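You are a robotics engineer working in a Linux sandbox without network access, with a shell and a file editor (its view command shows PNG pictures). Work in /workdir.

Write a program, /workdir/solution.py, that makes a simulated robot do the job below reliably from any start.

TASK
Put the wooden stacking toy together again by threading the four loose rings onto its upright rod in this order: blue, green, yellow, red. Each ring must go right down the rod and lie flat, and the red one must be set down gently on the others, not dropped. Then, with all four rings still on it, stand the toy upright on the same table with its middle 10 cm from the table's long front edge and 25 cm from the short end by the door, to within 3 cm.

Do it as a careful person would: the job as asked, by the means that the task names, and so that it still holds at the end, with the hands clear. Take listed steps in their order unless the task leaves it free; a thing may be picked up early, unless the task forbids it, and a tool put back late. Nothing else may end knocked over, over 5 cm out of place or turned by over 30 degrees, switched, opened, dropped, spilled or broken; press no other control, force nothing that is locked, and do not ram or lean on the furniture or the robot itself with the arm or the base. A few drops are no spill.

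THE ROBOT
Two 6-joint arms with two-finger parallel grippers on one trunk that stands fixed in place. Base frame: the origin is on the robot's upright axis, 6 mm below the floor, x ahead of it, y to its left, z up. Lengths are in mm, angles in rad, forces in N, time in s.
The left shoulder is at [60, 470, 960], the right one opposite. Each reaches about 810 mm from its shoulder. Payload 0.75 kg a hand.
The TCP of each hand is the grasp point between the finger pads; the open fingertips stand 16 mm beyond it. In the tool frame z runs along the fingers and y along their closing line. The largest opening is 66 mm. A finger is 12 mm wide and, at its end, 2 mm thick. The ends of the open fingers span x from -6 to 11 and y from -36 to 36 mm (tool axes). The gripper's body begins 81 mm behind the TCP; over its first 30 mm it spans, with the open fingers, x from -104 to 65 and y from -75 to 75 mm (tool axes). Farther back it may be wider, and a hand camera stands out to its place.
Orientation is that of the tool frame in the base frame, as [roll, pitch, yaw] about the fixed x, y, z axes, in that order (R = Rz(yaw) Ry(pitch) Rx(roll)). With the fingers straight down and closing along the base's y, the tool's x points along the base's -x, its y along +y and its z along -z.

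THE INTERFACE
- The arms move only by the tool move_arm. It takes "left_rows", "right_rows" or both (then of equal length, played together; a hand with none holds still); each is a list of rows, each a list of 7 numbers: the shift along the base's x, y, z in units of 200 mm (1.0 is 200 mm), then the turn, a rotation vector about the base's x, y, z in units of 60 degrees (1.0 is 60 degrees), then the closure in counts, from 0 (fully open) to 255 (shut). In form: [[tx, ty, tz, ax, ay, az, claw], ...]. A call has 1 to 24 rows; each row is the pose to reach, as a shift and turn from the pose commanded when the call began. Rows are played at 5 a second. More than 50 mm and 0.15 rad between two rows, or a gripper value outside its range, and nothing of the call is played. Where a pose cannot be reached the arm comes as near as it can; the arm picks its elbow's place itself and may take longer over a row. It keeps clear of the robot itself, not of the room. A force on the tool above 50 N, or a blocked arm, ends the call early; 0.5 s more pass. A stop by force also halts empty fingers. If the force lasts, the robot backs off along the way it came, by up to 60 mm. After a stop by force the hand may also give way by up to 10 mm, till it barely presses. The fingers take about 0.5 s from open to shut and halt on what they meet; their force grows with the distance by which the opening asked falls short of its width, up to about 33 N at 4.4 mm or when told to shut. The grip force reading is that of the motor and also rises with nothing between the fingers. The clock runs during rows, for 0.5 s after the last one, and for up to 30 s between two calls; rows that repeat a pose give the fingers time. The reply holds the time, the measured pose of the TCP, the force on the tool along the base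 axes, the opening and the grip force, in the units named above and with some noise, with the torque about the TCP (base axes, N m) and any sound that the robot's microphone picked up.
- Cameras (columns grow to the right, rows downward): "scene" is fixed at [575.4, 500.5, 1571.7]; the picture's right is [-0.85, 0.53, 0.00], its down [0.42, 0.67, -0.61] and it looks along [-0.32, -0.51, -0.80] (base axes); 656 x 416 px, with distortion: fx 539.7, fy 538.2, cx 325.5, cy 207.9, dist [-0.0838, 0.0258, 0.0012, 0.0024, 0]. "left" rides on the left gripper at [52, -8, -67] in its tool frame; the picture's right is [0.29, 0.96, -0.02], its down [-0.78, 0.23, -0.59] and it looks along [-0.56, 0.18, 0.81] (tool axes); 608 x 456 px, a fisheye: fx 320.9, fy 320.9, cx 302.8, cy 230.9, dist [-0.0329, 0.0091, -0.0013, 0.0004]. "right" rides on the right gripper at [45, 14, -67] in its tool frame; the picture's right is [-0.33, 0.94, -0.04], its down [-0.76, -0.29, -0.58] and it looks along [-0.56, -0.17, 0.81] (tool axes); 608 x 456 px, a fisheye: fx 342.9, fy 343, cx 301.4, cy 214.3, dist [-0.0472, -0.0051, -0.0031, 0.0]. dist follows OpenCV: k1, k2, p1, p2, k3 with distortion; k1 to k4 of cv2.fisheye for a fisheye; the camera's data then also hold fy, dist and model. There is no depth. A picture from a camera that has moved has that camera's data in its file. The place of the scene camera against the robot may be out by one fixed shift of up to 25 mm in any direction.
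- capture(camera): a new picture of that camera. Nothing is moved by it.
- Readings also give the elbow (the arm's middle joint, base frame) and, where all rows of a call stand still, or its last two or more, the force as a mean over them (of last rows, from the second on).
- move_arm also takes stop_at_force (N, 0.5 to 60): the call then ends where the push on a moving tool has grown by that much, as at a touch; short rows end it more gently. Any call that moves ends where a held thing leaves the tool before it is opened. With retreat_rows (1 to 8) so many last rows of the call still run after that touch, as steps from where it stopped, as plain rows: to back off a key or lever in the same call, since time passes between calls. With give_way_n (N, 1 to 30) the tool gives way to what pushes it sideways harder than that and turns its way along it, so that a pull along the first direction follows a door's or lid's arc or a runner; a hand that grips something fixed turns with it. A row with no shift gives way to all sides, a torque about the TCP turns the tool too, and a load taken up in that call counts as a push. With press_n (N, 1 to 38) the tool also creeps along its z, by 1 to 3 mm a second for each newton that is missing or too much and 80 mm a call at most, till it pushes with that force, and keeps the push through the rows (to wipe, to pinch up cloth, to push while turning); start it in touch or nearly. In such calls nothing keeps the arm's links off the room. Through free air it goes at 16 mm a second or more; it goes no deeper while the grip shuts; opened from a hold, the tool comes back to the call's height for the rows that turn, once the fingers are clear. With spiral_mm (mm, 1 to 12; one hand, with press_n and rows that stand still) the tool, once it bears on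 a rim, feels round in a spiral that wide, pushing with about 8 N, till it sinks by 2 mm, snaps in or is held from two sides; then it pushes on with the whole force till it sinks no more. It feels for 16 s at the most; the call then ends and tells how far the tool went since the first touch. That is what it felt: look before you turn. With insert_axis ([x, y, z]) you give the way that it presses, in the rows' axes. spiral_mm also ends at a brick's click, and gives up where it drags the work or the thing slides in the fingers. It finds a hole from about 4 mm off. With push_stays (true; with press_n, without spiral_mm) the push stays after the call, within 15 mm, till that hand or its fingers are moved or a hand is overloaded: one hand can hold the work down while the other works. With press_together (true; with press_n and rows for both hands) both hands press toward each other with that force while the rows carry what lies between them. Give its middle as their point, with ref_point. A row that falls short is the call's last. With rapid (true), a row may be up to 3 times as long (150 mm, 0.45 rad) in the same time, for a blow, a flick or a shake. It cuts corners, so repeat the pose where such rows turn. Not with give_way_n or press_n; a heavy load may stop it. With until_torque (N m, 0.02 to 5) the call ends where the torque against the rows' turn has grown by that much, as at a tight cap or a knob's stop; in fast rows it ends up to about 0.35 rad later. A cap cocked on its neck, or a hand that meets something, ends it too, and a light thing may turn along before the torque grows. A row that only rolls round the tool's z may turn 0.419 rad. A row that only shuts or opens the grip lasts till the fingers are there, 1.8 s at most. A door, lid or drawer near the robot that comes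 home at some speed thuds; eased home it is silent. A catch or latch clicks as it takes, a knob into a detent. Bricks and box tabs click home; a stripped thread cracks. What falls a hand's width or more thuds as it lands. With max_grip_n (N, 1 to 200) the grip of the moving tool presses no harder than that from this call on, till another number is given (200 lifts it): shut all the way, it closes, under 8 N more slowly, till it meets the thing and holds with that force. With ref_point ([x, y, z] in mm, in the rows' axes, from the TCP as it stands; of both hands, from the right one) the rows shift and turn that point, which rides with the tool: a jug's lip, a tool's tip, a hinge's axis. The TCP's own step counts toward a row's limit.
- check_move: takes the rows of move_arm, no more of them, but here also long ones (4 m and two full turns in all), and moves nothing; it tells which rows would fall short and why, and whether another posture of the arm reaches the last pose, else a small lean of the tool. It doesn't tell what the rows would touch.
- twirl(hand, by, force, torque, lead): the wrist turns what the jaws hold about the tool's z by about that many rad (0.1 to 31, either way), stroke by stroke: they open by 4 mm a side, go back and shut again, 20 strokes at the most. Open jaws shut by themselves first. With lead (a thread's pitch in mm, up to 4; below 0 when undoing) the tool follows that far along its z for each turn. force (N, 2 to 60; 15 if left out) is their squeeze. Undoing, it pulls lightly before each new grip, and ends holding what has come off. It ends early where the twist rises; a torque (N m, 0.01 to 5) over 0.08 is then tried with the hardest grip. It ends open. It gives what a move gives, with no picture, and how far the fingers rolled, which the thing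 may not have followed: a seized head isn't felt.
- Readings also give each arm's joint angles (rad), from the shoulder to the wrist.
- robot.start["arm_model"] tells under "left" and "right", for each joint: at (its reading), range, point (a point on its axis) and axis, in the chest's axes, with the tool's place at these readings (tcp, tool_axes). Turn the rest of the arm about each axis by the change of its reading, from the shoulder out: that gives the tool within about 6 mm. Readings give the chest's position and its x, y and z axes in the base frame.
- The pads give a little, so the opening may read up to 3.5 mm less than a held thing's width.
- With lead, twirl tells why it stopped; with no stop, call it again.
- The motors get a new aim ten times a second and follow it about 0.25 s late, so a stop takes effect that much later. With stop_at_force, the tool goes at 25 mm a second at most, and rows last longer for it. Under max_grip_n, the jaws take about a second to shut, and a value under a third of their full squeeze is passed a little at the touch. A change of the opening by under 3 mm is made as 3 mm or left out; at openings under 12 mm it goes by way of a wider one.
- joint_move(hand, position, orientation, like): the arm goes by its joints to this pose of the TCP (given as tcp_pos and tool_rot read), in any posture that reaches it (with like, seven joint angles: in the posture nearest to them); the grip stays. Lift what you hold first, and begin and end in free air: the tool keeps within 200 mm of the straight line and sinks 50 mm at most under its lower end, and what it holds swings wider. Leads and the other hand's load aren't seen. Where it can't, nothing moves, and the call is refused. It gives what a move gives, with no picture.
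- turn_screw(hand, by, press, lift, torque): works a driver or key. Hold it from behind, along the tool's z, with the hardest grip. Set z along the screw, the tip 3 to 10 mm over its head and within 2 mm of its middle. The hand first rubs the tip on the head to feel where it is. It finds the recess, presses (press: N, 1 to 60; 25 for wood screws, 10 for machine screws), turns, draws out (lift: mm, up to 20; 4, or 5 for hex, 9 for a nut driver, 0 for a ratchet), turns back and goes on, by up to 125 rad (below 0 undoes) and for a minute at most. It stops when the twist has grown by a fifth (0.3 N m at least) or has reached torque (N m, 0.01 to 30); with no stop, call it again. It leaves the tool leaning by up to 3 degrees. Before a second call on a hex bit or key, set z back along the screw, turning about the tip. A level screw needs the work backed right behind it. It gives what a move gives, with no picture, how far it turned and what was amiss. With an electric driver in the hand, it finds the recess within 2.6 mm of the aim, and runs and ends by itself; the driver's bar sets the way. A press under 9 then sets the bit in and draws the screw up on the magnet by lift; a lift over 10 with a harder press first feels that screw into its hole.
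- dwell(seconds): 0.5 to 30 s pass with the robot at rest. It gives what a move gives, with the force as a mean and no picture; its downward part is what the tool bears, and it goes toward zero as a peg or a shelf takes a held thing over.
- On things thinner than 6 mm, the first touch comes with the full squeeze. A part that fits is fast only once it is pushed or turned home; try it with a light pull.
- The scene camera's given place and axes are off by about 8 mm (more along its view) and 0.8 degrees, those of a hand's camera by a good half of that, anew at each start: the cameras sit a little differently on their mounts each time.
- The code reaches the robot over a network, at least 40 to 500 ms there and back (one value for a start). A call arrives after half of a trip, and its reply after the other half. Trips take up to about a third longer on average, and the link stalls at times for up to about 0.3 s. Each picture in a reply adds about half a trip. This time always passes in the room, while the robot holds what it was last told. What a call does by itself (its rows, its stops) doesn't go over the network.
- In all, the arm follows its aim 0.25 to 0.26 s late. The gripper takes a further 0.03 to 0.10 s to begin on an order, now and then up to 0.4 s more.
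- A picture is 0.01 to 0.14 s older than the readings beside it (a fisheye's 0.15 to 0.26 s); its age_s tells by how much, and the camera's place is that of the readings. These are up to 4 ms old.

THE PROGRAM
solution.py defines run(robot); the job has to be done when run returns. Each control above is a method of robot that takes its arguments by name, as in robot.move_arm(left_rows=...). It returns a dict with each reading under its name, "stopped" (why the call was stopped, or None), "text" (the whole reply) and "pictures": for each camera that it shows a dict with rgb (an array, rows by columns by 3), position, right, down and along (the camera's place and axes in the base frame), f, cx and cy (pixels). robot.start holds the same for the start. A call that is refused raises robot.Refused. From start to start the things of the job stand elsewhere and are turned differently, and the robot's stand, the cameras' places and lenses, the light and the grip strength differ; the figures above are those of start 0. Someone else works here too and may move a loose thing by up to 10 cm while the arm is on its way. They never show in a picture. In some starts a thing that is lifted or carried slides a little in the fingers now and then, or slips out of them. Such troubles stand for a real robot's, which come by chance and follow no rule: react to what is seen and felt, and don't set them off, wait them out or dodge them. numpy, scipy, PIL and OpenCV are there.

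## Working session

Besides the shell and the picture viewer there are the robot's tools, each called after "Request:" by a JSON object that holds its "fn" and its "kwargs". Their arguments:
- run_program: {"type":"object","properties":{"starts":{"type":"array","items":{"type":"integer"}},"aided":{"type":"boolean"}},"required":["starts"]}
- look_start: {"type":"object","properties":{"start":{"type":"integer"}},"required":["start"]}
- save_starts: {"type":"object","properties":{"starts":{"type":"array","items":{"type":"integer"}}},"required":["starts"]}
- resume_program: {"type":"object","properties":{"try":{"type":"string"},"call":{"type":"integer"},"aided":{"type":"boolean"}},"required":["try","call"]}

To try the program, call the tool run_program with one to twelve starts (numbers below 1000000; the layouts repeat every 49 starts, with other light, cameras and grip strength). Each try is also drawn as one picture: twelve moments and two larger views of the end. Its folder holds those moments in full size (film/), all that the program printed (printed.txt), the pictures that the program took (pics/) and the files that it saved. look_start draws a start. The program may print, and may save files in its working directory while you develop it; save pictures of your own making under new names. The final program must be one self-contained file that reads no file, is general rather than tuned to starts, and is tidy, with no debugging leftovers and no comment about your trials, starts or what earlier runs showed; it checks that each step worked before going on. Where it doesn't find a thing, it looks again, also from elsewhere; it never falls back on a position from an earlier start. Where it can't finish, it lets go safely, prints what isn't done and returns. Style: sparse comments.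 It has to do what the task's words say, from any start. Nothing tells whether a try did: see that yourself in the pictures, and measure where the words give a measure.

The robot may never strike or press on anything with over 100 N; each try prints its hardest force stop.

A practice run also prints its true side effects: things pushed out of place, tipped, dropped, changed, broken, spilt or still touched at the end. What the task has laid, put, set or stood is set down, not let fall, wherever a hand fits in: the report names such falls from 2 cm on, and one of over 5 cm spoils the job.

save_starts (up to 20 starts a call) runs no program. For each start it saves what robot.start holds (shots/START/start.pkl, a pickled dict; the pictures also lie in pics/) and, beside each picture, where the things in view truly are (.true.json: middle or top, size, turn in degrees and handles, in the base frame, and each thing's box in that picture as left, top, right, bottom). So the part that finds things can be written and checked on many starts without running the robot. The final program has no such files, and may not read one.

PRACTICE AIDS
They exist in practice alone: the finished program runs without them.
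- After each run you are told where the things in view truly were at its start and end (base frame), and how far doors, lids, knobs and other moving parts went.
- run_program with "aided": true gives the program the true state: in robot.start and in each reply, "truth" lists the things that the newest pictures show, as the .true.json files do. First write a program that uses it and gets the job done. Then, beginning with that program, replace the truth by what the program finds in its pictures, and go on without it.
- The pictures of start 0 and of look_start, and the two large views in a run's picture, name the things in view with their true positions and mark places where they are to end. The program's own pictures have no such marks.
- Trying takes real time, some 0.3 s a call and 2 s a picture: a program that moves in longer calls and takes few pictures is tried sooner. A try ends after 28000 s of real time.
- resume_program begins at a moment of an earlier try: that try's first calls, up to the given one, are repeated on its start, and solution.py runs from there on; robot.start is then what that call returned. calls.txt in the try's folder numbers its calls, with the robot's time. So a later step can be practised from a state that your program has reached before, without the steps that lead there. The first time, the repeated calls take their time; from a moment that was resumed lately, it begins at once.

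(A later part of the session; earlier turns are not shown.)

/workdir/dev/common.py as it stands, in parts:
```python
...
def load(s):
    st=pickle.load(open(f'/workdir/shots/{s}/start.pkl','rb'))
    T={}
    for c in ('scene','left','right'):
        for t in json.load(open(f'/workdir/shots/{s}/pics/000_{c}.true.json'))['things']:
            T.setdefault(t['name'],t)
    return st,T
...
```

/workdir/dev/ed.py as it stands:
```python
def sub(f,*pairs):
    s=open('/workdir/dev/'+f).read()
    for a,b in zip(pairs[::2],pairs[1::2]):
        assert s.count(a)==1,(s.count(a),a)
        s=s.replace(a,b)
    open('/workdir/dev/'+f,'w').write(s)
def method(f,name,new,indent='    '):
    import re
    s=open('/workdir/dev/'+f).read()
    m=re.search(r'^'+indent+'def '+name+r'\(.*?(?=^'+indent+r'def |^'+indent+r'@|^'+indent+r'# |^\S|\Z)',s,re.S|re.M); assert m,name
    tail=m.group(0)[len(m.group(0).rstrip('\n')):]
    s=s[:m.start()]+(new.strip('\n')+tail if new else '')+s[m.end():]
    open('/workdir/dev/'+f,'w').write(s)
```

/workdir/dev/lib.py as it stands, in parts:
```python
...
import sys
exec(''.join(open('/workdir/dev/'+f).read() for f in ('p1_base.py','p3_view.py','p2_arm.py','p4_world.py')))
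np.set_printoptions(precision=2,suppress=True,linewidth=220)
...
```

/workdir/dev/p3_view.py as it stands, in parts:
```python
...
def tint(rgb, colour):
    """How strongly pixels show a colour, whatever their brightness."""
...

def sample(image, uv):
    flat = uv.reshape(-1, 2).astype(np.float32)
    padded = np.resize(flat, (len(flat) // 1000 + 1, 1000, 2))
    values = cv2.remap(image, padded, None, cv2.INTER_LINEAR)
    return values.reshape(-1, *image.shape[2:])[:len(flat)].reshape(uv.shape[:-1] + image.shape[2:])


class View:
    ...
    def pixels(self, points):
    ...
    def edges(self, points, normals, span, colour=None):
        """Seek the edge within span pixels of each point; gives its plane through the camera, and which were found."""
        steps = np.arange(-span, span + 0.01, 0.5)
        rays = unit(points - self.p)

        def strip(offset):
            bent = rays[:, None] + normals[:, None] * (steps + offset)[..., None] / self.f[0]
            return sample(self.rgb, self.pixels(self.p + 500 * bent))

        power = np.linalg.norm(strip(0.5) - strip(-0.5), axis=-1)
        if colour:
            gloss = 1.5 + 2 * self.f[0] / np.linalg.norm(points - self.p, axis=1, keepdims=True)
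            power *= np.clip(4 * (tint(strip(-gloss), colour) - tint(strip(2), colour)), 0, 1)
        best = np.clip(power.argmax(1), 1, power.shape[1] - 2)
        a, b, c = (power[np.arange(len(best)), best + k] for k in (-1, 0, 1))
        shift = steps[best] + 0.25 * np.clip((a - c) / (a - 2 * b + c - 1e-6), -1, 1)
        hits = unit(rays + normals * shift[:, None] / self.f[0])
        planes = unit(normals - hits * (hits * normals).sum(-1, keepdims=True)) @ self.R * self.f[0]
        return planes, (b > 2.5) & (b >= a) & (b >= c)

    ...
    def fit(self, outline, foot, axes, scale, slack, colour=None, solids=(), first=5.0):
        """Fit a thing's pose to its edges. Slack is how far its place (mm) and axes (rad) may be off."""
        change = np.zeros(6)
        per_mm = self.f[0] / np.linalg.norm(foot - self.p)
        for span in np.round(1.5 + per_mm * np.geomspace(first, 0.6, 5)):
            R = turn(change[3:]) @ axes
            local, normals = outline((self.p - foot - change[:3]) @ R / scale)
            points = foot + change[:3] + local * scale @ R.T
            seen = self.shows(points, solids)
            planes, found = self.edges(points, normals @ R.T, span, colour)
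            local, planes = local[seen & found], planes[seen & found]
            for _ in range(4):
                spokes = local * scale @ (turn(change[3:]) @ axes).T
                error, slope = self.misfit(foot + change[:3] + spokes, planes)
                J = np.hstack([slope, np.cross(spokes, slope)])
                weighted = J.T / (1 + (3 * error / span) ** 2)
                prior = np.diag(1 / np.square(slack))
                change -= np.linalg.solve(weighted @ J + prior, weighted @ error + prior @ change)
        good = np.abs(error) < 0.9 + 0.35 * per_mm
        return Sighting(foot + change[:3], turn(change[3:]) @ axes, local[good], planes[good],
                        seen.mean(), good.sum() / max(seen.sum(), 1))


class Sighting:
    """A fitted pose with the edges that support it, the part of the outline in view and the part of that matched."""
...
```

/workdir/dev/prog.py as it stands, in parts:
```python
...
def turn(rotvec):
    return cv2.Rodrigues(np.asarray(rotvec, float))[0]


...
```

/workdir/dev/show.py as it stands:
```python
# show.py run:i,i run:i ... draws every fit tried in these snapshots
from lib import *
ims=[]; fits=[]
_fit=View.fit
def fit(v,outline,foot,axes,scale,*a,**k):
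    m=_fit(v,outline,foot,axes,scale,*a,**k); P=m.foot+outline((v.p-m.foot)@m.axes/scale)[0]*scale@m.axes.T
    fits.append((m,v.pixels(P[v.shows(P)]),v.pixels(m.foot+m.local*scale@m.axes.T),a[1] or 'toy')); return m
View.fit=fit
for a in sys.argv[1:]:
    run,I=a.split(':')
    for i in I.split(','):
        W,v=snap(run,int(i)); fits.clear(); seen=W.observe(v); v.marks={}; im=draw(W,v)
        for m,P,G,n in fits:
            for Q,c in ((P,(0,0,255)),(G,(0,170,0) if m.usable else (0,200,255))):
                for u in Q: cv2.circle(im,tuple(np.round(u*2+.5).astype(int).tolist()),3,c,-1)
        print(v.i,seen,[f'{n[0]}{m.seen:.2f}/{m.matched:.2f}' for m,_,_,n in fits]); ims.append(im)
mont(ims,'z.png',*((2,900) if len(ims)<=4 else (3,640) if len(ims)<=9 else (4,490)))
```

```bash
cd /workdir/runs && grep -v ' go [lr]' 010_start9/log.txt | sed -n '1,100p' | cut -c1-170
```

```text
[  0     0] glance ('blue', 'green', 'yellow', 'red')
[  5     6] survey right [ 374. -192.  745.]
[ 15    24]  fingers True [ 42.6  17.8 -58.4] [-3.8  0.4  8.3]
[ 15    24]  see r b*1.00/1.00[-8.6 -3.7] g*1.00/0.94[-5.3  4. ] y*1.00/0.95[-6.  14.8] r*1.00/0.98[-14.6   3.9] [792.1  99.5   0. ]
[ 15    24]  see r b1.00/0.95[-1.4 -0.5] g0.84/0.96[-0.4 -0.6] y1.00/1.00[0.5 0.4] r1.00/0.92[-0.9  0.1] [767.4 106.7   0. ]
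[ 15    24]  see r b1.00/0.95[-1.9  1.4] g1.00/0.98[-0.7  1.6] y0.42/1.00[0.1 2.8] r1.00/0.89[-1.7  2.3] [765.4 106.2   0.1]
[ 15    24]  see r b0.98/1.00[-2.   2.5] g1.00/1.00[-0.8  2.6] y1.00/0.95[-0.1  4. ] r1.00/0.98[-1.8  3.3] [766.5 106.2   0.1]
[ 15    24]  see r b1.00/1.00[-1.   2.1] g0.72/0.89[0.1 2.2] r1.00/0.98[-0.7  2.8] [766.6 106.4   0.1]
[ 15    24]  see r b1.00/1.00[-0.3  1.3] g1.00/0.92[0.5 1.5] y1.00/0.91[0.7 2.5] r1.00/0.98[-0.2  1.7] [766.7 106.4   0.1]
[ 15    24]  see r b1.00/0.95[-0.6  1.7] g1.00/0.92[0.3 1.9] y1.00/1.00[0.7 2.9] r1.00/0.92[-0.4  2.3] [766.7 106.4   0.1]
[ 15    24] find_toy right [ 374. -192.  745.]
[ 15    24]  confirm right toy
[ 17    32]   see r b0.56/0.94[-0.7  1.2] r1.00/0.89[-0.3  1.5] t*1.00/0.89[-0.5  1.2] [765.1 106.4  -0.5]
[ 19    36]   see r b1.00/0.95[-0.8  1.2] g0.92/0.98[0.1 1.2] y0.91/0.97[0.5 1.9] t1.00/0.89[-0.4  1.4] [765.  106.4  -0.7]
[ 19    36] corner True [280.8  -8.9 765. ] -85 goal [ 402.2 -249.2  765. ] ['0.88/0.61', '0.71/0.59']
[ 19    36] stack blue
[ 19    36]  take right Grip(blue tilt 12 side 1 w 42.1)
[ 22    43]   open_to 55.1 -> 55.0
[ 24    45]   see r b*0.88/0.95[-1.2  1.2] g0.27/1.00[-0.1  1.4] [764.7 106.5  -0.6]
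[ 24    45]   EXC Trouble('the blue ring has moved')
[ 24    45] let_go
[ 24    45]  release right 67.0
[ 25    48]   open_to 67.0 -> 66.0
[ 26    50] stack blue
[ 26    50]  take right Grip(blue tilt 12 side -1 w 42.1)
[ 30    58]   open_to 55.1 -> 55.0
[ 34    62]   see r b0.80/0.96[-1.2  1.4] [764.4 106.5  -0.6]
[ 37    70]   open_to 0 -> 41.8
[ 38    72]  thread right
[ 38    72]   aim_at_rod right
[ 41    76]    held blue 0.45/0.93 shift [ 0.4  2.  -0.2] turn [ 0.2  0.4 -0.1] tip 7.4 w 41.8 err [-1.1  1.2 -0.7] tilt 0 0.7 to rod [ 57.  -43.   22.5]
[ 41    76]    see r t0.51/0.68[-0.9  1.6] [764.2 106.5  -0.8]
[ 44    81]    held blue 0.45/0.86 shift [ 0.5  2.1 -0.4] turn [ 0.2  0.4 -0. ] tip 7.2 w 41.8 err [-1.6  1.3 -0.8] tilt 0 0.3 to rod [-1.   1.   7.5]
[ 44    81]    see r  [764.2 106.5  -0.8]
[ 44    81]    toy_gone False (np.int64(9), np.float64(0.9558347866998379))
[ 48    89]   release right 48.8
[ 49    91]     !! move_arm None ['heard: thud']
[ 49    91]    open_to 48.8 -> 48.8
[ 50    94]   confirm right blue
[ 52    96]    see r b*0.83/0.89[-0.6  1.3] g0.33/1.00[-0.3  1.2] r1.00/0.88[-0.8  1.6] t*1.00/0.86[-1.4  0.1] [764.1 106.5  -0.8]
[ 54    99]    see r b0.86/0.93[-0.2  1.6] g1.00/0.95[-0.1  1.2] y1.00/1.00[0.5 1.8] r0.41/0.92[-0.6  1.7] t1.00/0.94[-0.8  0.8] [764.1 106.5  -0.9]
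[ 54    99] stack green
[ 54    99]  take right Grip(green tilt 12 side -1 w 35.3)
[ 57   107]   open_to 48.3 -> 48.8
[ 59   108]   see r g0.80/0.94[-0.2  1.6] r1.00/0.78[-0.6  1.9] [764.5 106.6  -0.9]
[ 62   115]   open_to 0 -> 35.5
[ 63   117]  thread right
[ 63   117]   aim_at_rod right
[ 66   123]    held green 0.55/0.91 shift [ 0.3  2.  -0.7] turn [ 0.4  0.8 -0.1] tip 6.9 w 35.4 err [-1.3  2.1 -0.4] tilt 1 1.3 to rod [ 58.  -47.   21.5]
[ 66   123]    see r t0.89/0.84[-0.8  1.1] [764.6 106.5  -0.9]
[ 68   126]    held green 0.55/0.94 shift [ 0.2  2.1 -0.7] turn [ 0.2  0.8 -0. ] tip 6.8 w 35.4 err [-1.5  1.5 -1.1] tilt 1 0.4 to rod [ 63.  -78.   38.5]
[ 68   126]    see r b0.45/0.79[-0.3  1.8] r0.34/0.82[-0.6  2. ] t1.00/0.81[-0.9  1. ] [764.7 106.5  -0.9]
[ 71   130]    held green 0.55/0.89 shift [ 0.3  2.1 -0.7] turn [ 0.7  0.7 -0.1] tip 7.0 w 35.4 err [-1.6  2.1 -0.5] tilt 1 0.6 to rod [ 1.  -1.   6.5]
[ 71   130]    see r  [764.7 106.5  -0.9]
[ 71   130]    toy_gone False (np.int64(17), np.float64(1.0))
[ 75   138]   release right 42.4
[ 76   140]    open_to 42.4 -> 42.4
[ 77   142]   confirm right green
[ 79   144]    see r g*0.84/0.89[-1.4  0. ] r1.00/0.84[-0.6  1.8] t*1.00/0.94[-0.8  0.1] [764.5 106.6  -0.9]
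[ 81   148]    see r g0.86/0.84[-1.2  0.9] y1.00/0.94[0.5 1.8] r0.30/1.00[-0.6  1.8] t1.00/1.00[-0.6  0.6] [764.2 106.7  -0.9]
[ 81   148] stack yellow
[ 81   148]  take right Grip(yellow tilt 12 side -1 w 29.2)
[ 84   156]   open_to 42.2 -> 42.0
[ 86   158]   see r y0.89/0.93[0.4 1.7] r!0.42/0.74 [764.  106.7  -0.9]
[ 89   164]   open_to 0 -> 30.4
[ 90   167]  thread right
[ 90   167]   aim_at_rod right
[ 93   173]    held yellow 0.62/0.97 shift [ 0.4  0.7 -0. ] turn [ 0.3  0.4 -0.1] tip 7.6 w 30.4 err [-1.2  2.1 -1.5] tilt 0 0.6 to rod [ 59.  -49.   23.5]
[ 93   173]    see r g0.39/0.80[-0.8  1. ] t0.92/0.88[-0.3  0.6] [763.9 106.8  -0.9]
[ 96   178]    held yellow 0.62/0.97 shift [0.3 0.6 0. ] turn [ 0.7  0.1 -0.2] tip 7.9 w 30.4 err [-1.2  2.1 -1.6] tilt 0 0.5 to rod [ 0.  -1.   6.5]
[ 96   178]    see r g0.27/0.82[-0.7  1.1] [763.8 106.8  -0.9]
[ 96   178]    toy_gone False (np.int64(27), np.float64(0.4074074074074074))
[100   185]   release right 37.4
[101   188]    open_to 37.4 -> 37.4
[102   190]   confirm right yellow
[104   192]    see r y*0.81/0.96[-0.6  0.5] r1.00/0.91[-0.3  1.6] t*1.00/1.00[-0.4  0.8] [763.7 106.8  -0.9]
[106   196]    see r y0.86/0.91[-0.6  0.6] t1.00/0.97[-0.4  0.9] [763.7 106.8  -0.9]
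[106   196] stack red
[106   196]  take right Grip(red tilt 12 side 0 w 58.8)
[109   203]   open_to 66.0 -> 66.0
[111   204]   see r r1.00/0.86[-0.5  1.7] [763.8 106.8  -0.9]
[114   211]   open_to 0 -> 56.4
[115   213]  thread right
[115   213]   aim_at_rod right
[118   218]    held red 0.86/0.84 shift [0.4 0.  0.7] turn [-0.4 -0.2  0.1] tip 4.3 w 56.3 err [-0.5  1.1 -1.5] tilt 0 0.6 to rod [ 59.  -46.   22.5]
[118   218]    see r y0.41/0.96[-0.4  0.7] t0.92/0.82[-0.3  0.9] [763.7 106.8  -0.9]
[121   223]    held red 0.84/0.85 shift [0.4 0.1 0.8] turn [ 0.  -0.3 -0. ] tip 4.4 w 56.3 err [-0.8  1.5 -1.4] tilt 1 0.6 to rod [-1.   0.   9.5]
[121   223]    see r y0.34/0.95[-0.4  0.8] [763.7 106.9  -0.9]
[121   223]    toy_gone True (np.int64(34), np.float64(0.20588235294117646))
[124   228]    held red 0.86/0.84 shift [0.4 0.  0.7] turn [-0.3 -0.2  0.1] tip 4.3 w 56.3 err [-0.   1.1 -1.7] tilt 1 0.4 to rod [ 59.  -79.   36.5]
[124   228]    see r y0.61/0.92[-0.3  0.8] t1.00/0.89[-0.3  1. ] [763.6 106.9  -0.9]
[127   233]    held red 0.84/0.85 shift [0.3 0.  0.8] turn [ 0.1 -0.4 -0. ] tip 4.4 w 56.3 err [-0.9  1.2 -0.9] tilt 1 0.4 to rod [0.  0.  9.5]
[127   233]    see r y0.34/0.91[-0.3  0.8] [763.6 106.9  -0.9]
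[127   233]    toy_gone True (np.int64(34), np.float64(0.23529411764705882))
[130   237]    held red 0.84/0.80 shift [0.4 0.1 0.8] turn [-0.2 -0.3  0. ] tip 4.3 w 56.2 err [-0.8  1.4 -1.2] tilt 0 0.1 to rod [71.  -6.  23.5]
[130   237]    see r  [763.6 106.9  -0.9]
[132   240]    held red 0.84/0.83 shift [0.5 0.2 0.6] turn [-0.2 -0.2  0.1] tip 4.2 w 56.2 err [-0.4  0.8 -1.7] tilt 0 0.2 to rod [ 94.  -75.   60.5]
[132   240]    see r y0.33/0.90[-0.2  0.8] t0.72/0.81[-0.3  0.9] [763.5 106.9  -0.9]
[135   246]    held red 0.84/0.83 shift [0.4 0.1 0.8] turn [ 0.2 -0.2 -0. ] tip 4.4 w 56.2 err [-0.3  1.8 -1.4] tilt 0 0.5 to rod [ 0.  -1.   7.5]
[135   246]    see r y0.36/0.91[-0.2  0.9] [763.5 106.9  -0.9]
```

```bash
cd /workdir/dev && python3 show.py 010_start8:128,130,136,26 && cp z.png z1.png
```

```text
8:128 {'red'} ['y1.00/0.41', 'y1.00/0.41', 'r1.00/0.80', 'r1.00/0.80']
8:130 {'toy', 'red'} ['g0.27/1.00', 'g0.27/0.88', 'y1.00/0.42', 'y1.00/0.42', 'r1.00/0.92', 'r1.00/0.92', 't0.53/0.95']
8:136 {'red', 'toy', 'green'} ['g0.86/0.85', 'g0.86/0.85', 'y1.00/0.12', 'y1.00/0.42', 'r1.00/0.91', 'r1.00/0.91', 't1.00/0.94']
8:26 {'blue'} ['b0.89/0.75', 'b0.89/0.75', 'g0.72/0.61', 'g0.72/0.61', 'y0.67/0.30', 'r1.00/0.69', 'r0.83/0.34']
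```

View /workdir/dev/z1.png

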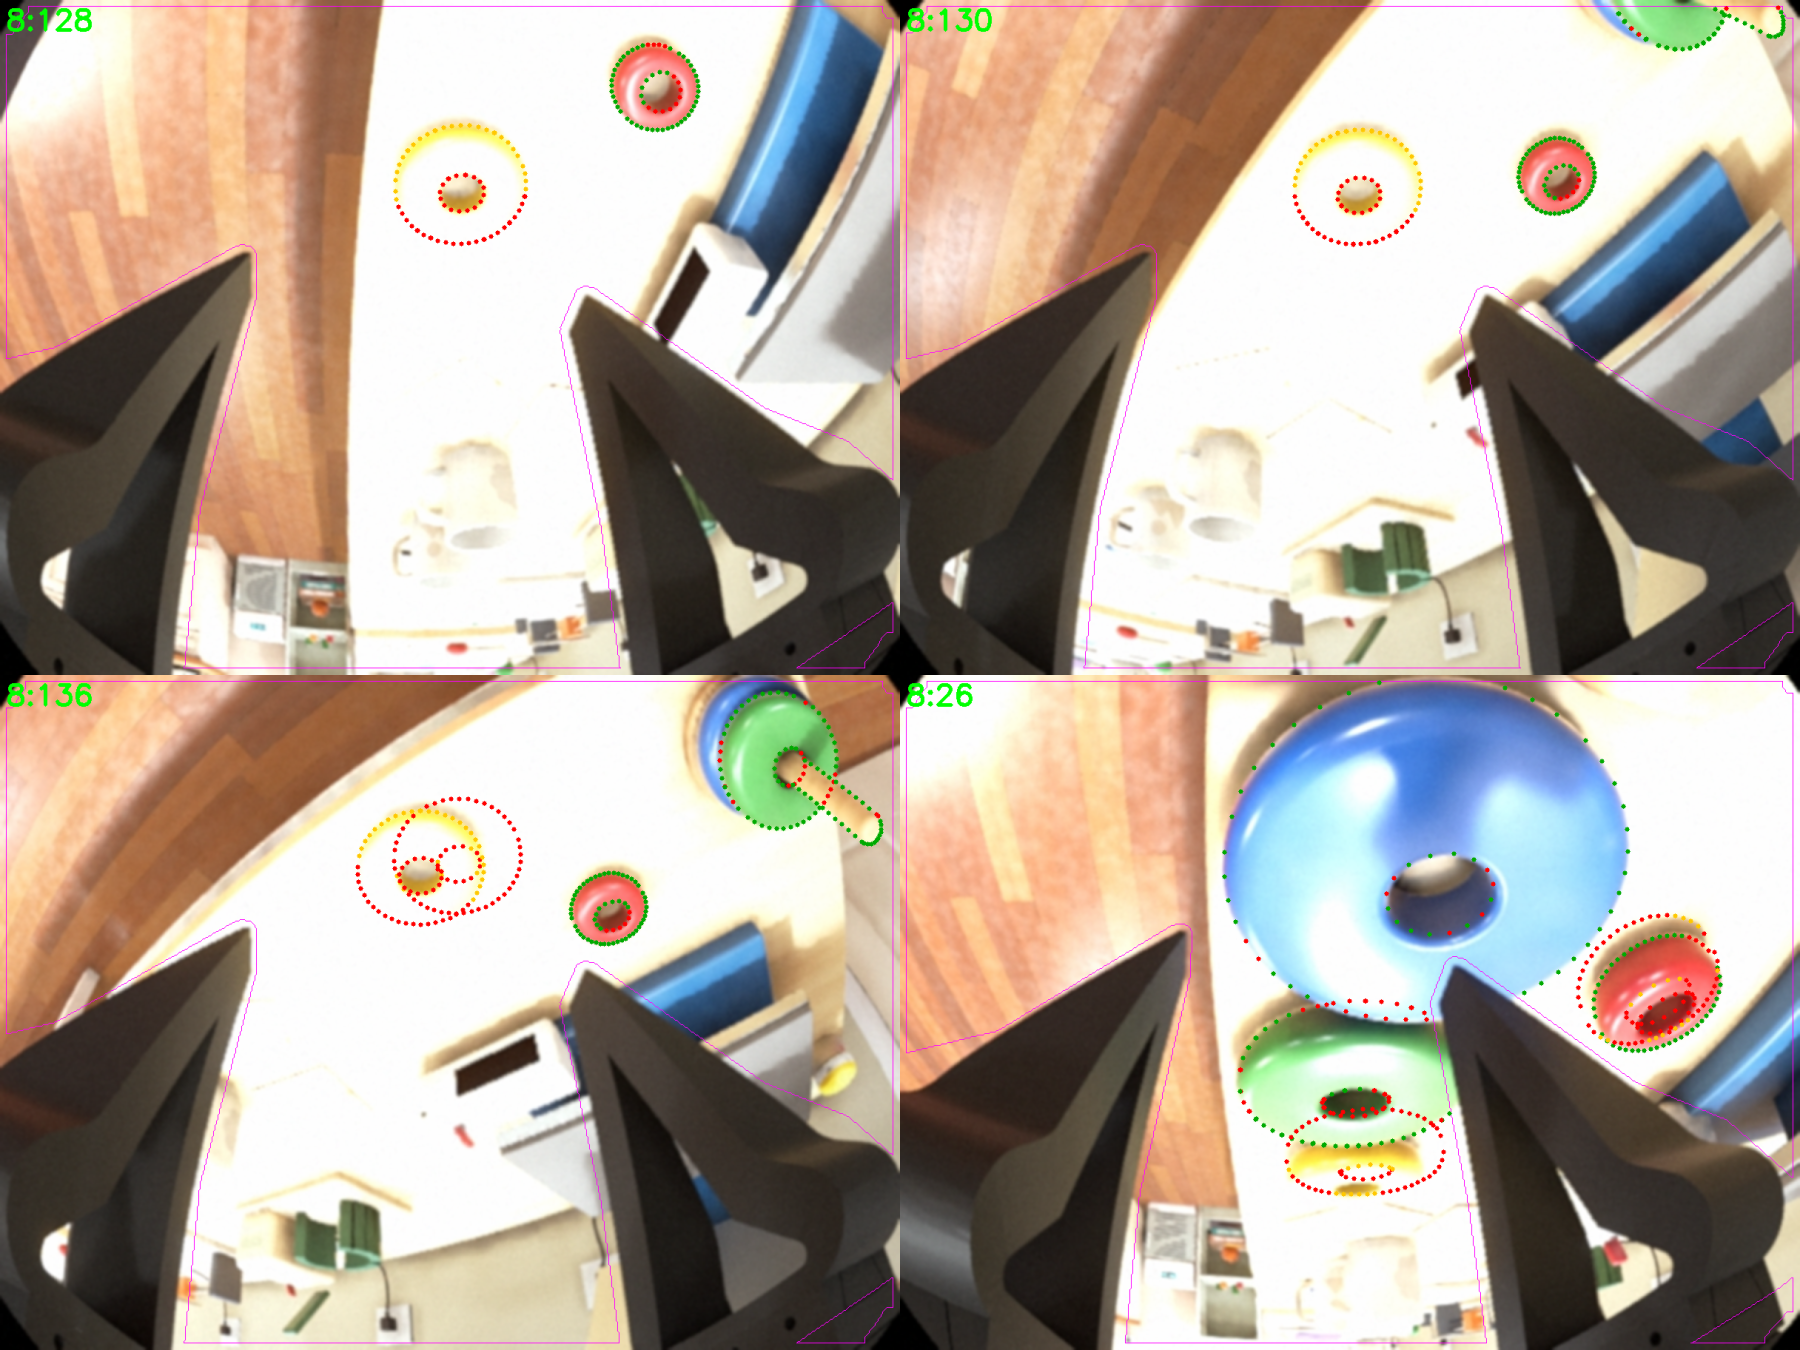

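```bash
cd /workdir/dev && cat common.py mont.py; ls ../shots | wc -l; cat > a8.py <<'E'
from lib import *
rows=[]
for s in sorted(int(x) for x in os.listdir('/workdir/shots')):
    st=pickle.load(open(f'/workdir/shots/{s}/start.pkl','rb')); o=[]
    for c in ('scene','left','right'):
        im=np.asarray(st['pictures'][c]['rgb']); m=im.max(-1)>6
        o.append(f"{(im.min(-1)>240).sum()/m.sum():.2f} {np.percentile(im[m],97,axis=0).astype(int)} {np.median(im[m]):4.0f}")
    print(s,' | '.join(o))
E
sed -i '1a import os' a8.py; python3 a8.py
```

```text
import json, pickle, numpy as np, os
def load(s):
    st=pickle.load(open(f'/workdir/shots/{s}/start.pkl','rb'))
    T={}
    for c in ('scene','left','right'):
        for t in json.load(open(f'/workdir/shots/{s}/pics/000_{c}.true.json'))['things']:
            T.setdefault(t['name'],t)
    return st,T
def table_frame(T):
    t=T['press table']; a=np.radians(t['yaw']); u=np.array([np.cos(a),np.sin(a)]); v=np.array([-u[1],u[0]])
    c=np.array(t['top'][:2])-u*t['size'][0]/2-v*t['size'][1]/2
    return c,u,v,t['top'][2]
import glob, cv2
def calls(run):
    out=[]
    for f in sorted(glob.glob(f'/workdir/runs/{run}*/call_*.pkl')):
        n,kw,d=pickle.load(open(f,'rb'))
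        for p in d['pictures'].values(): p['rgb']=cv2.imdecode(p['rgb'],1)
        out.append((n,kw,d))
    return out
import sys,cv2,numpy as np
def mont(files,out,cols=3,w=500):
    ims=[]
    for f in files:
        im=cv2.imread(f) if isinstance(f,str) else f
        im=cv2.resize(im,(w,int(w*0.75)),interpolation=cv2.INTER_AREA)
        if isinstance(f,str): cv2.putText(im,f.split('/')[-1][:-4],(5,18),0,0.6,(0,255,0),2)
        ims.append(im)
    while len(ims)%cols: ims.append(ims[0]*0)
    cv2.imwrite(out,np.vstack([np.hstack(ims[i:i+cols]) for i in range(0,len(ims),cols)]))
if __name__=='__main__':
    mont(sys.argv[3:],'/workdir/dev/z.png',int(sys.argv[1]),int(sys.argv[2]))
49
0 0.01 [252 248 193]   78 | 0.02 [255 255 239]  138 | 0.04 [255 255 243]  138
1 0.00 [218 195 175]   84 | 0.01 [255 227 216]  120 | 0.00 [242 232 201]  111
2 0.00 [250 229 202]  105 | 0.00 [240 244 235]  134 | 0.17 [255 255 255]  147
3 0.00 [230 207 165]   73 | 0.00 [236 230 221]  101 | 0.00 [218 199 179]   87
4 0.00 [222 200 169]   93 | 0.00 [214 193 175]   89 | 0.00 [233 213 194]   88
5 0.01 [255 251 201]  114 | 0.00 [254 240 201]   97 | 0.07 [255 255 253]  130
6 0.00 [255 234 195]  114 | 0.00 [254 227 203]  108 | 0.01 [255 237 225]  127
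7 0.08 [255 255 255]   96 | 0.06 [255 253 248]  123 | 0.25 [255 255 255]  167
8 0.00 [246 238 234]  132 | 0.14 [255 255 255]  162 | 0.20 [255 255 255]  166
9 0.00 [201 195 142]   98 | 0.00 [190 180 124]   91 | 0.00 [216 207 169]   92
10 0.00 [217 187 132]   72 | 0.00 [212 205 191]   93 | 0.00 [197 182 168]   83
11 0.00 [231 226 199]  116 | 0.00 [228 203 180]  107 | 0.02 [247 249 228]  136
12 0.00 [215 230 243]   91 | 0.03 [255 253 245]  142 | 0.00 [248 225 217]  138
13 0.02 [252 246 216]  107 | 0.01 [246 236 218]  101 | 0.02 [246 248 212]  109
14 0.00 [235 187 168]   85 | 0.00 [204 186 171]   94 | 0.00 [255 216 197]  120
15 0.01 [250 230 196]   91 | 0.00 [252 218 186]   96 | 0.01 [255 253 211]  132
16 0.00 [220 242 217]  119 | 0.00 [229 225 214]  116 | 0.00 [241 243 244]  139
17 0.02 [255 255 228]   97 | 0.00 [254 242 222]  129 | 0.10 [255 255 254]  172
18 0.01 [255 252 219]  129 | 0.01 [251 243 217]  125 | 0.01 [255 247 223]   97
19 0.01 [248 237 204]  120 | 0.01 [255 251 224]  113 | 0.02 [250 255 239]  135
20 0.00 [216 187 151]   90 | 0.00 [212 203 181]   96 | 0.01 [255 238 203]  102
21 0.01 [255 238 214]  122 | 0.00 [222 203 186]  100 | 0.00 [230 230 222]  114
22 0.00 [254 244 192]   83 | 0.00 [255 253 204]  121 | 0.04 [255 255 247]  127
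23 0.00 [205 194 172]  107 | 0.01 [229 231 209]  116 | 0.00 [243 222 217]  138
24 0.00 [237 226 216]  109 | 0.00 [223 220 212]  107 | 0.04 [255 250 247]  150
25 0.00 [234 211 176]   98 | 0.01 [241 218 203]  100 | 0.01 [253 240 226]  124
26 0.01 [250 228 190]   93 | 0.00 [253 238 201]  106 | 0.00 [221 215 205]  100
27 0.02 [255 254 237]  125 | 0.00 [247 230 208]   98 | 0.05 [255 255 245]  118
28 0.00 [219 226 198]  116 | 0.00 [250 229 209]  118 | 0.00 [206 212 201]  111
29 0.00 [220 214 180]   82 | 0.00 [255 255 202]  115 | 0.00 [233 217 197]   94
30 0.00 [196 204 186]   74 | 0.00 [251 216 222]  125 | 0.00 [255 230 210]  128
31 0.00 [216 198 180]   91 | 0.01 [255 236 208]  124 | 0.00 [243 222 218]  116
32 0.00 [255 228 207]  121 | 0.00 [228 218 214]  108 | 0.00 [236 243 243]  129
33 0.00 [251 220 190]  108 | 0.00 [217 211 195]  106 | 0.01 [255 240 225]  122
34 0.01 [247 221 192]  107 | 0.00 [240 220 196]  106 | 0.03 [243 252 250]  109
35 0.00 [239 214 209]  124 | 0.04 [255 255 245]  164 | 0.02 [244 238 234]  139
36 0.00 [228 201 185]  114 | 0.00 [247 226 215]  127 | 0.09 [255 255 252]  133
37 0.00 [226 223 191]  102 | 0.01 [253 255 232]  117 | 0.04 [255 255 244]  121
38 0.01 [246 235 182]  107 | 0.01 [252 255 231]   98 | 0.01 [255 249 222]   84
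39 0.00 [226 225 208]  113 | 0.00 [255 255 213]  122 | 0.06 [251 252 247]  130
40 0.01 [251 223 203]   95 | 0.00 [255 247 216]  112 | 0.02 [254 253 244]  118
41 0.00 [217 232 210]  127 | 0.00 [186 187 166]  101 | 0.08 [255 255 253]  134
42 0.00 [237 213 168]   82 | 0.00 [215 209 165]   87 | 0.00 [239 244 189]   89
43 0.00 [226 209 182]   98 | 0.00 [220 214 193]  101 | 0.15 [255 255 255]  172
44 0.01 [255 251 219]  140 | 0.05 [255 255 250]  134 | 0.11 [252 255 255]  155
45 0.00 [236 186 146]   82 | 0.01 [255 231 218]  106 | 0.00 [252 232 223]  130
46 0.00 [228 208 174]   90 | 0.01 [255 226 201]   98 | 0.00 [242 226 188]   97
47 0.00 [217 223 193]   79 | 0.01 [244 253 235]  117 | 0.00 [227 242 232]  125
48 0.00 [212 195 157]   75 | 0.00 [245 214 190]   88 | 0.01 [249 238 221]  104
```

```bash
cd /workdir/dev && cat > e1.py <<'E'
from ed import *
sub('p3_view.py',
'''            power *= np.clip(4 * (tint(strip(-gloss), colour) - tint(strip(2), colour)), 0, 1)
''','''            inner = strip(-gloss)
            power *= np.clip(4 * (tint(inner, colour) - tint(strip(2), colour)), 0.3 * glaring(inner), 1)
''',
'''def sample(image, uv):''','''def glaring(rgb):
    return rgb[..., :2].min(-1) > 238


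def sample(image, uv):''',
'''        return Sighting(foot + change[:3], turn(change[3:]) @ axes, local[good], planes[good],
                        seen.mean(), good.sum() / max(seen.sum(), 1))''',
'''        washed_out = seen & ~found & glaring(sample(self.rgb, self.pixels(points)))
        return Sighting(foot + change[:3], turn(change[3:]) @ axes, local[good], planes[good],
                        seen.mean(), good.sum() / max(seen.sum() - 0.6 * washed_out.sum(), 1))''')
E
python3 e1.py; python3 show.py 010_start8:128,136,26 010_start3:24,66 010_start0:50 && cp z.png z1.png
```

```text
8:128 {'red', 'yellow'} ['y1.00/0.83', 'y1.00/0.84', 'r1.00/0.80', 'r1.00/0.80']
8:136 {'toy', 'yellow', 'red', 'green'} ['g0.86/0.85', 'g0.86/0.85', 'y1.00/0.26', 'y1.00/0.84', 'r1.00/0.91', 'r1.00/0.91', 't1.00/0.94']
8:26 {'red', 'blue'} ['b0.89/0.74', 'b0.89/0.74', 'g0.72/0.67', 'g0.72/0.62', 'y0.67/0.53', 'r1.00/0.70', 'r0.83/0.37']
3:24 {'blue', 'green'} ['b0.89/0.96', 'b0.89/0.96', 'g0.86/0.78', 'g0.86/0.78', 'y0.75/0.58', 'y0.75/0.58', 'r0.14/0.89', 'r0.14/0.89']
3:66 {'toy', 'red', 'green'} ['g0.86/0.89', 'g0.86/0.89', 'y1.00/0.58', 'y1.00/0.58', 'r1.00/0.75', 'r1.00/0.75', 't1.00/0.86']
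0:50 {'yellow', 'red', 'green'} ['g0.91/0.93', 'g0.91/0.93', 'y0.86/0.86', 'y0.73/0.56', 'r0.58/0.92', 'r0.58/0.92']
```

View /workdir/dev/z1.png

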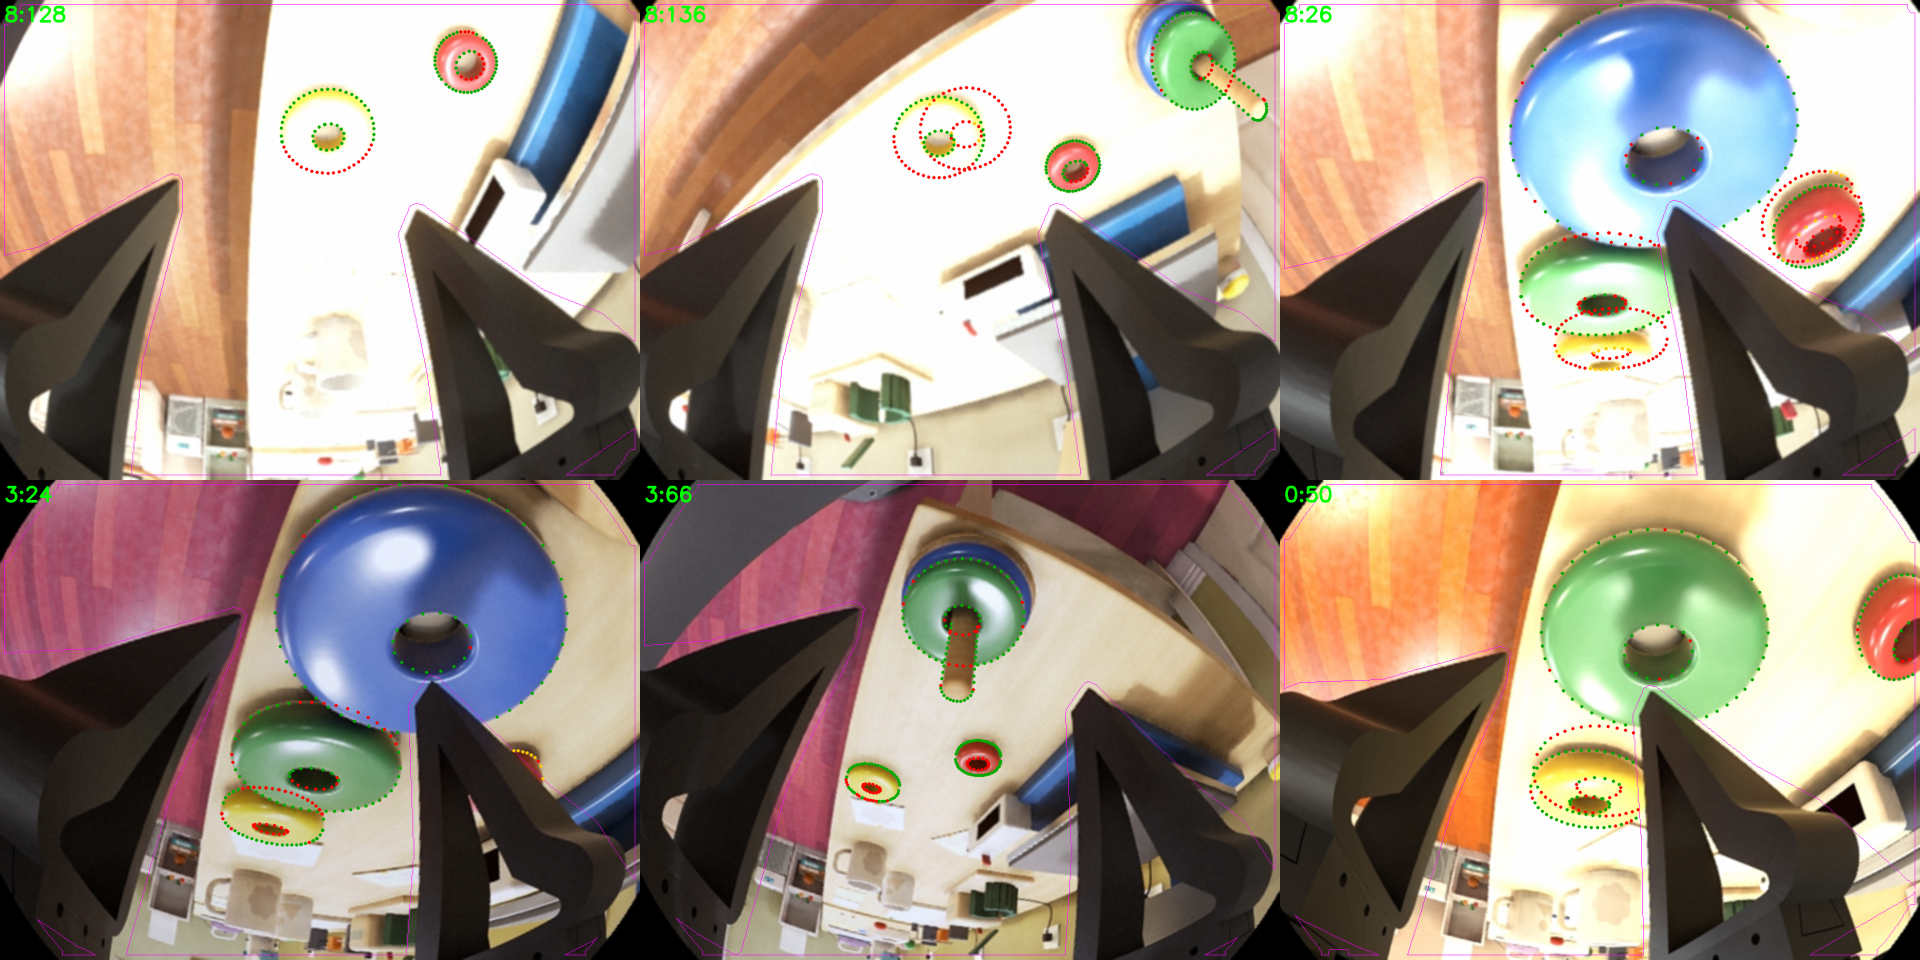

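```bash
cd /workdir/dev && cat > track.py <<'E'
# track.py RUN.. : prints changes of true places between pictures
from lib import *
for run in sys.argv[1:]:
    last={}; print(run)
    for f in sorted(glob.glob(f'/workdir/runs/{run}/call_*.pkl')):
        n,kw,d=pickle.load(open(f,'rb'))
        if not d['pictures']: continue
        for t in d.get('truth') or []:
            if t['name']!='stacking rings': continue
            c=np.array(t['centre'])
            if t['name'] in last and np.abs(c-last[t['name']][0]).max()>1.1: print('  ',last[t['name']][1],'->',f[-7:-4],t['name'],c-last[t['name']][0],t.get('tilt'))
            last[t['name']]=c,f[-7:-4]
E
python3 track.py 010_start0 010_start8 010_start9 010_start3; grep -n -A12 'toy_gone' ../runs/010_start9/log.txt | head -50 | cut -c1-150
```

```text
010_start0
   035 -> 041 stacking rings [4. 2. 0.] 0
   180 -> 193 stacking rings [ 150. -130.    0.] 0
010_start8
   036 -> 042 stacking rings [3. 2. 0.] 0
   081 -> 087 stacking rings [4. 2. 0.] 0
010_start9
   044 -> 052 stacking rings [ 7. -4.  0.] 0
   071 -> 079 stacking rings [ 2. -2.  0.] 0
   096 -> 104 stacking rings [ 3. -2.  0.] 0
010_start3
   281 -> 294 stacking rings [ 157. -111.    0.] 0
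44:[ 44    81]    toy_gone False (np.int64(9), np.float64(0.9558347866998379))
45-[ 45    84]    go r [346.3 -23.4 931.3] err [ 0.3 -1.2 -1. ] [-0.2  0.2 -0.2] w 41.8
46-[ 46    85]    go r [346.3 -23.4 931.3] err [ 2.4  1.8 -1.4] [ 0.3 -0.3 -0.2] w 41.8
47-[ 47    87]    go r [346.3 -23.4 931.3] err [-0.9 -0.7  0.7] [ 0.1 -0.1  0. ] w 41.8
48-[ 48    89]   go r [346.3 -23.4 920.1] err [-1.1  1.3  0.6] [ 0.2 -0.1  0.2] w 41.8
49-[ 48    89]   release right 48.8
50-[ 49    91]     !! move_arm None ['heard: thud']
51-[ 49    91]    open_to 48.8 -> 48.8
52-[ 50    94]    go r [344.5 -21.9 965.1] err [-1.4 -1.5 -1.3] [-0.4  0.3  0.3] w 48.8
53-[ 50    94]   confirm right blue
54-[ 52    96]    see r b*0.83/0.89[-0.6  1.3] g0.33/1.00[-0.3  1.2] r1.00/0.88[-0.8  1.6] t*1.00/0.86[-1.4  0.1] [764.1 106.5  -0.8]
55-[ 54    99]    see r b0.86/0.93[-0.2  1.6] g1.00/0.95[-0.1  1.2] y1.00/1.00[0.5 1.8] r0.41/0.92[-0.6  1.7] t1.00/0.94[-0.8  0.8] [764.1 106.5  -0.9
56-[ 54    99] stack green
--
74:[ 71   130]    toy_gone False (np.int64(17), np.float64(1.0))
75-[ 72   133]    go r [356.4 -30.  931.6] err [ 1.  -0.2 -1.7] [-0.   0.2 -0.1] w 35.4
76-[ 73   134]    go r [356.4 -30.  931.6] err [0.2 0.1 1.9] [ 0.4 -0.2 -0.1] w 35.4
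77-[ 74   136]    go r [356.4 -30.  931.6] err [-0.9 -0.1 -0.7] [-0.2 -0.   0.2] w 35.4
78-[ 75   138]   go r [356.4 -30.  920.6] err [-1.3  2.  -0.8] [ 0.  -0.2  0.4] w 35.4
79-[ 75   138]   release right 42.4
80-[ 76   140]    open_to 42.4 -> 42.4
81-[ 77   142]    go r [354.  -27.6 965.1] err [-1.3 -0.5  1.5] [ 0.  -0.   0.2] w 42.4
82-[ 77   142]   confirm right green
83-[ 79   144]    see r g*0.84/0.89[-1.4  0. ] r1.00/0.84[-0.6  1.8] t*1.00/0.94[-0.8  0.1] [764.5 106.6  -0.9]
84-[ 81   148]    see r g0.86/0.84[-1.2  0.9] y1.00/0.94[0.5 1.8] r0.30/1.00[-0.6  1.8] t1.00/1.00[-0.6  0.6] [764.2 106.7  -0.9]
85-[ 81   148] stack yellow
86-[ 81   148]  take right Grip(yellow tilt 12 side -1 w 29.2)
--
101:[ 96   178]    toy_gone False (np.int64(27), np.float64(0.4074074074074074))
102-[ 97   180]    go r [360.4 -33.  931.8] err [-0.6 -0.7 -2. ] [-0.4  0.  -0.2] w 30.4
103-[ 98   182]    go r [360.4 -33.  931.8] err [-0.8 -0.5 -1.5] [-0.3  0.1 -0.2] w 30.4
104-[ 99   183]    go r [360.4 -33.  931.8] err [1.3 0.5 1.6] [ 0.2 -0.2 -0.3] w 30.4
105-[100   185]   go r [360.4 -33.  920. ] err [ 1.7 -1.   2.1] [-0.1 -0.   0. ] w 30.4
106-[100   185]   release right 37.4
107-[101   188]    open_to 37.4 -> 37.4
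108-[102   190]    go r [362.  -33.9 967.1] err [ 1.  -0.3  1.5] [ 0.1  0.2 -0. ] w 37.3
109-[102   190]   confirm right yellow
110-[104   192]    see r y*0.81/0.96[-0.6  0.5] r1.00/0.91[-0.3  1.6] t*1.00/1.00[-0.4  0.8] [763.7 106.8  -0.9]
111-[106   196]    see r y0.86/0.91[-0.6  0.6] t1.00/0.97[-0.4  0.9] [763.7 106.8  -0.9]
112-[106   196] stack red
113-[106   196]  take right Grip(red tilt 12 side 0 w 58.8)
--
128:[121   223]    toy_gone True (np.int64(34), np.float64(0.20588235294117646))
129-[124   228]    held red 0.86/0.84 shift [0.4 0.  0.7] turn [-0.3 -0.2  0.1] tip 4.3 w 56.3 err [-0.   1.1 -1.7] tilt 1 0.4 to rod [ 59.  -79.   36
130-[124   228]    see r y0.61/0.92[-0.3  0.8] t1.00/0.89[-0.3  1. ] [763.6 106.9  -0.9]
131-[126   233]    go r [384.2 -51.2 934.2] err [-0.   0.2  1.3] [-0.2  0.1 -0.1] w 56.3
132-[127   233]    held red 0.84/0.85 shift [0.3 0.  0.8] turn [ 0.1 -0.4 -0. ] tip 4.4 w 56.3 err [-0.9  1.2 -0.9] tilt 1 0.4 to rod [0.  0.  9.5]
133-[127   233]    see r y0.34/0.91[-0.3  0.8] [763.6 106.9  -0.9]
134:[127   233]    toy_gone True (np.int64(34), np.float64(0.23529411764705882))
135-[130   237]    held red 0.84/0.80 shift [0.4 0.1 0.8] turn [-0.2 -0.3  0. ] tip 4.3 w 56.2 err [-0.8  1.4 -1.2] tilt 0 0.1 to rod [71.  -6.  23.5]
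```

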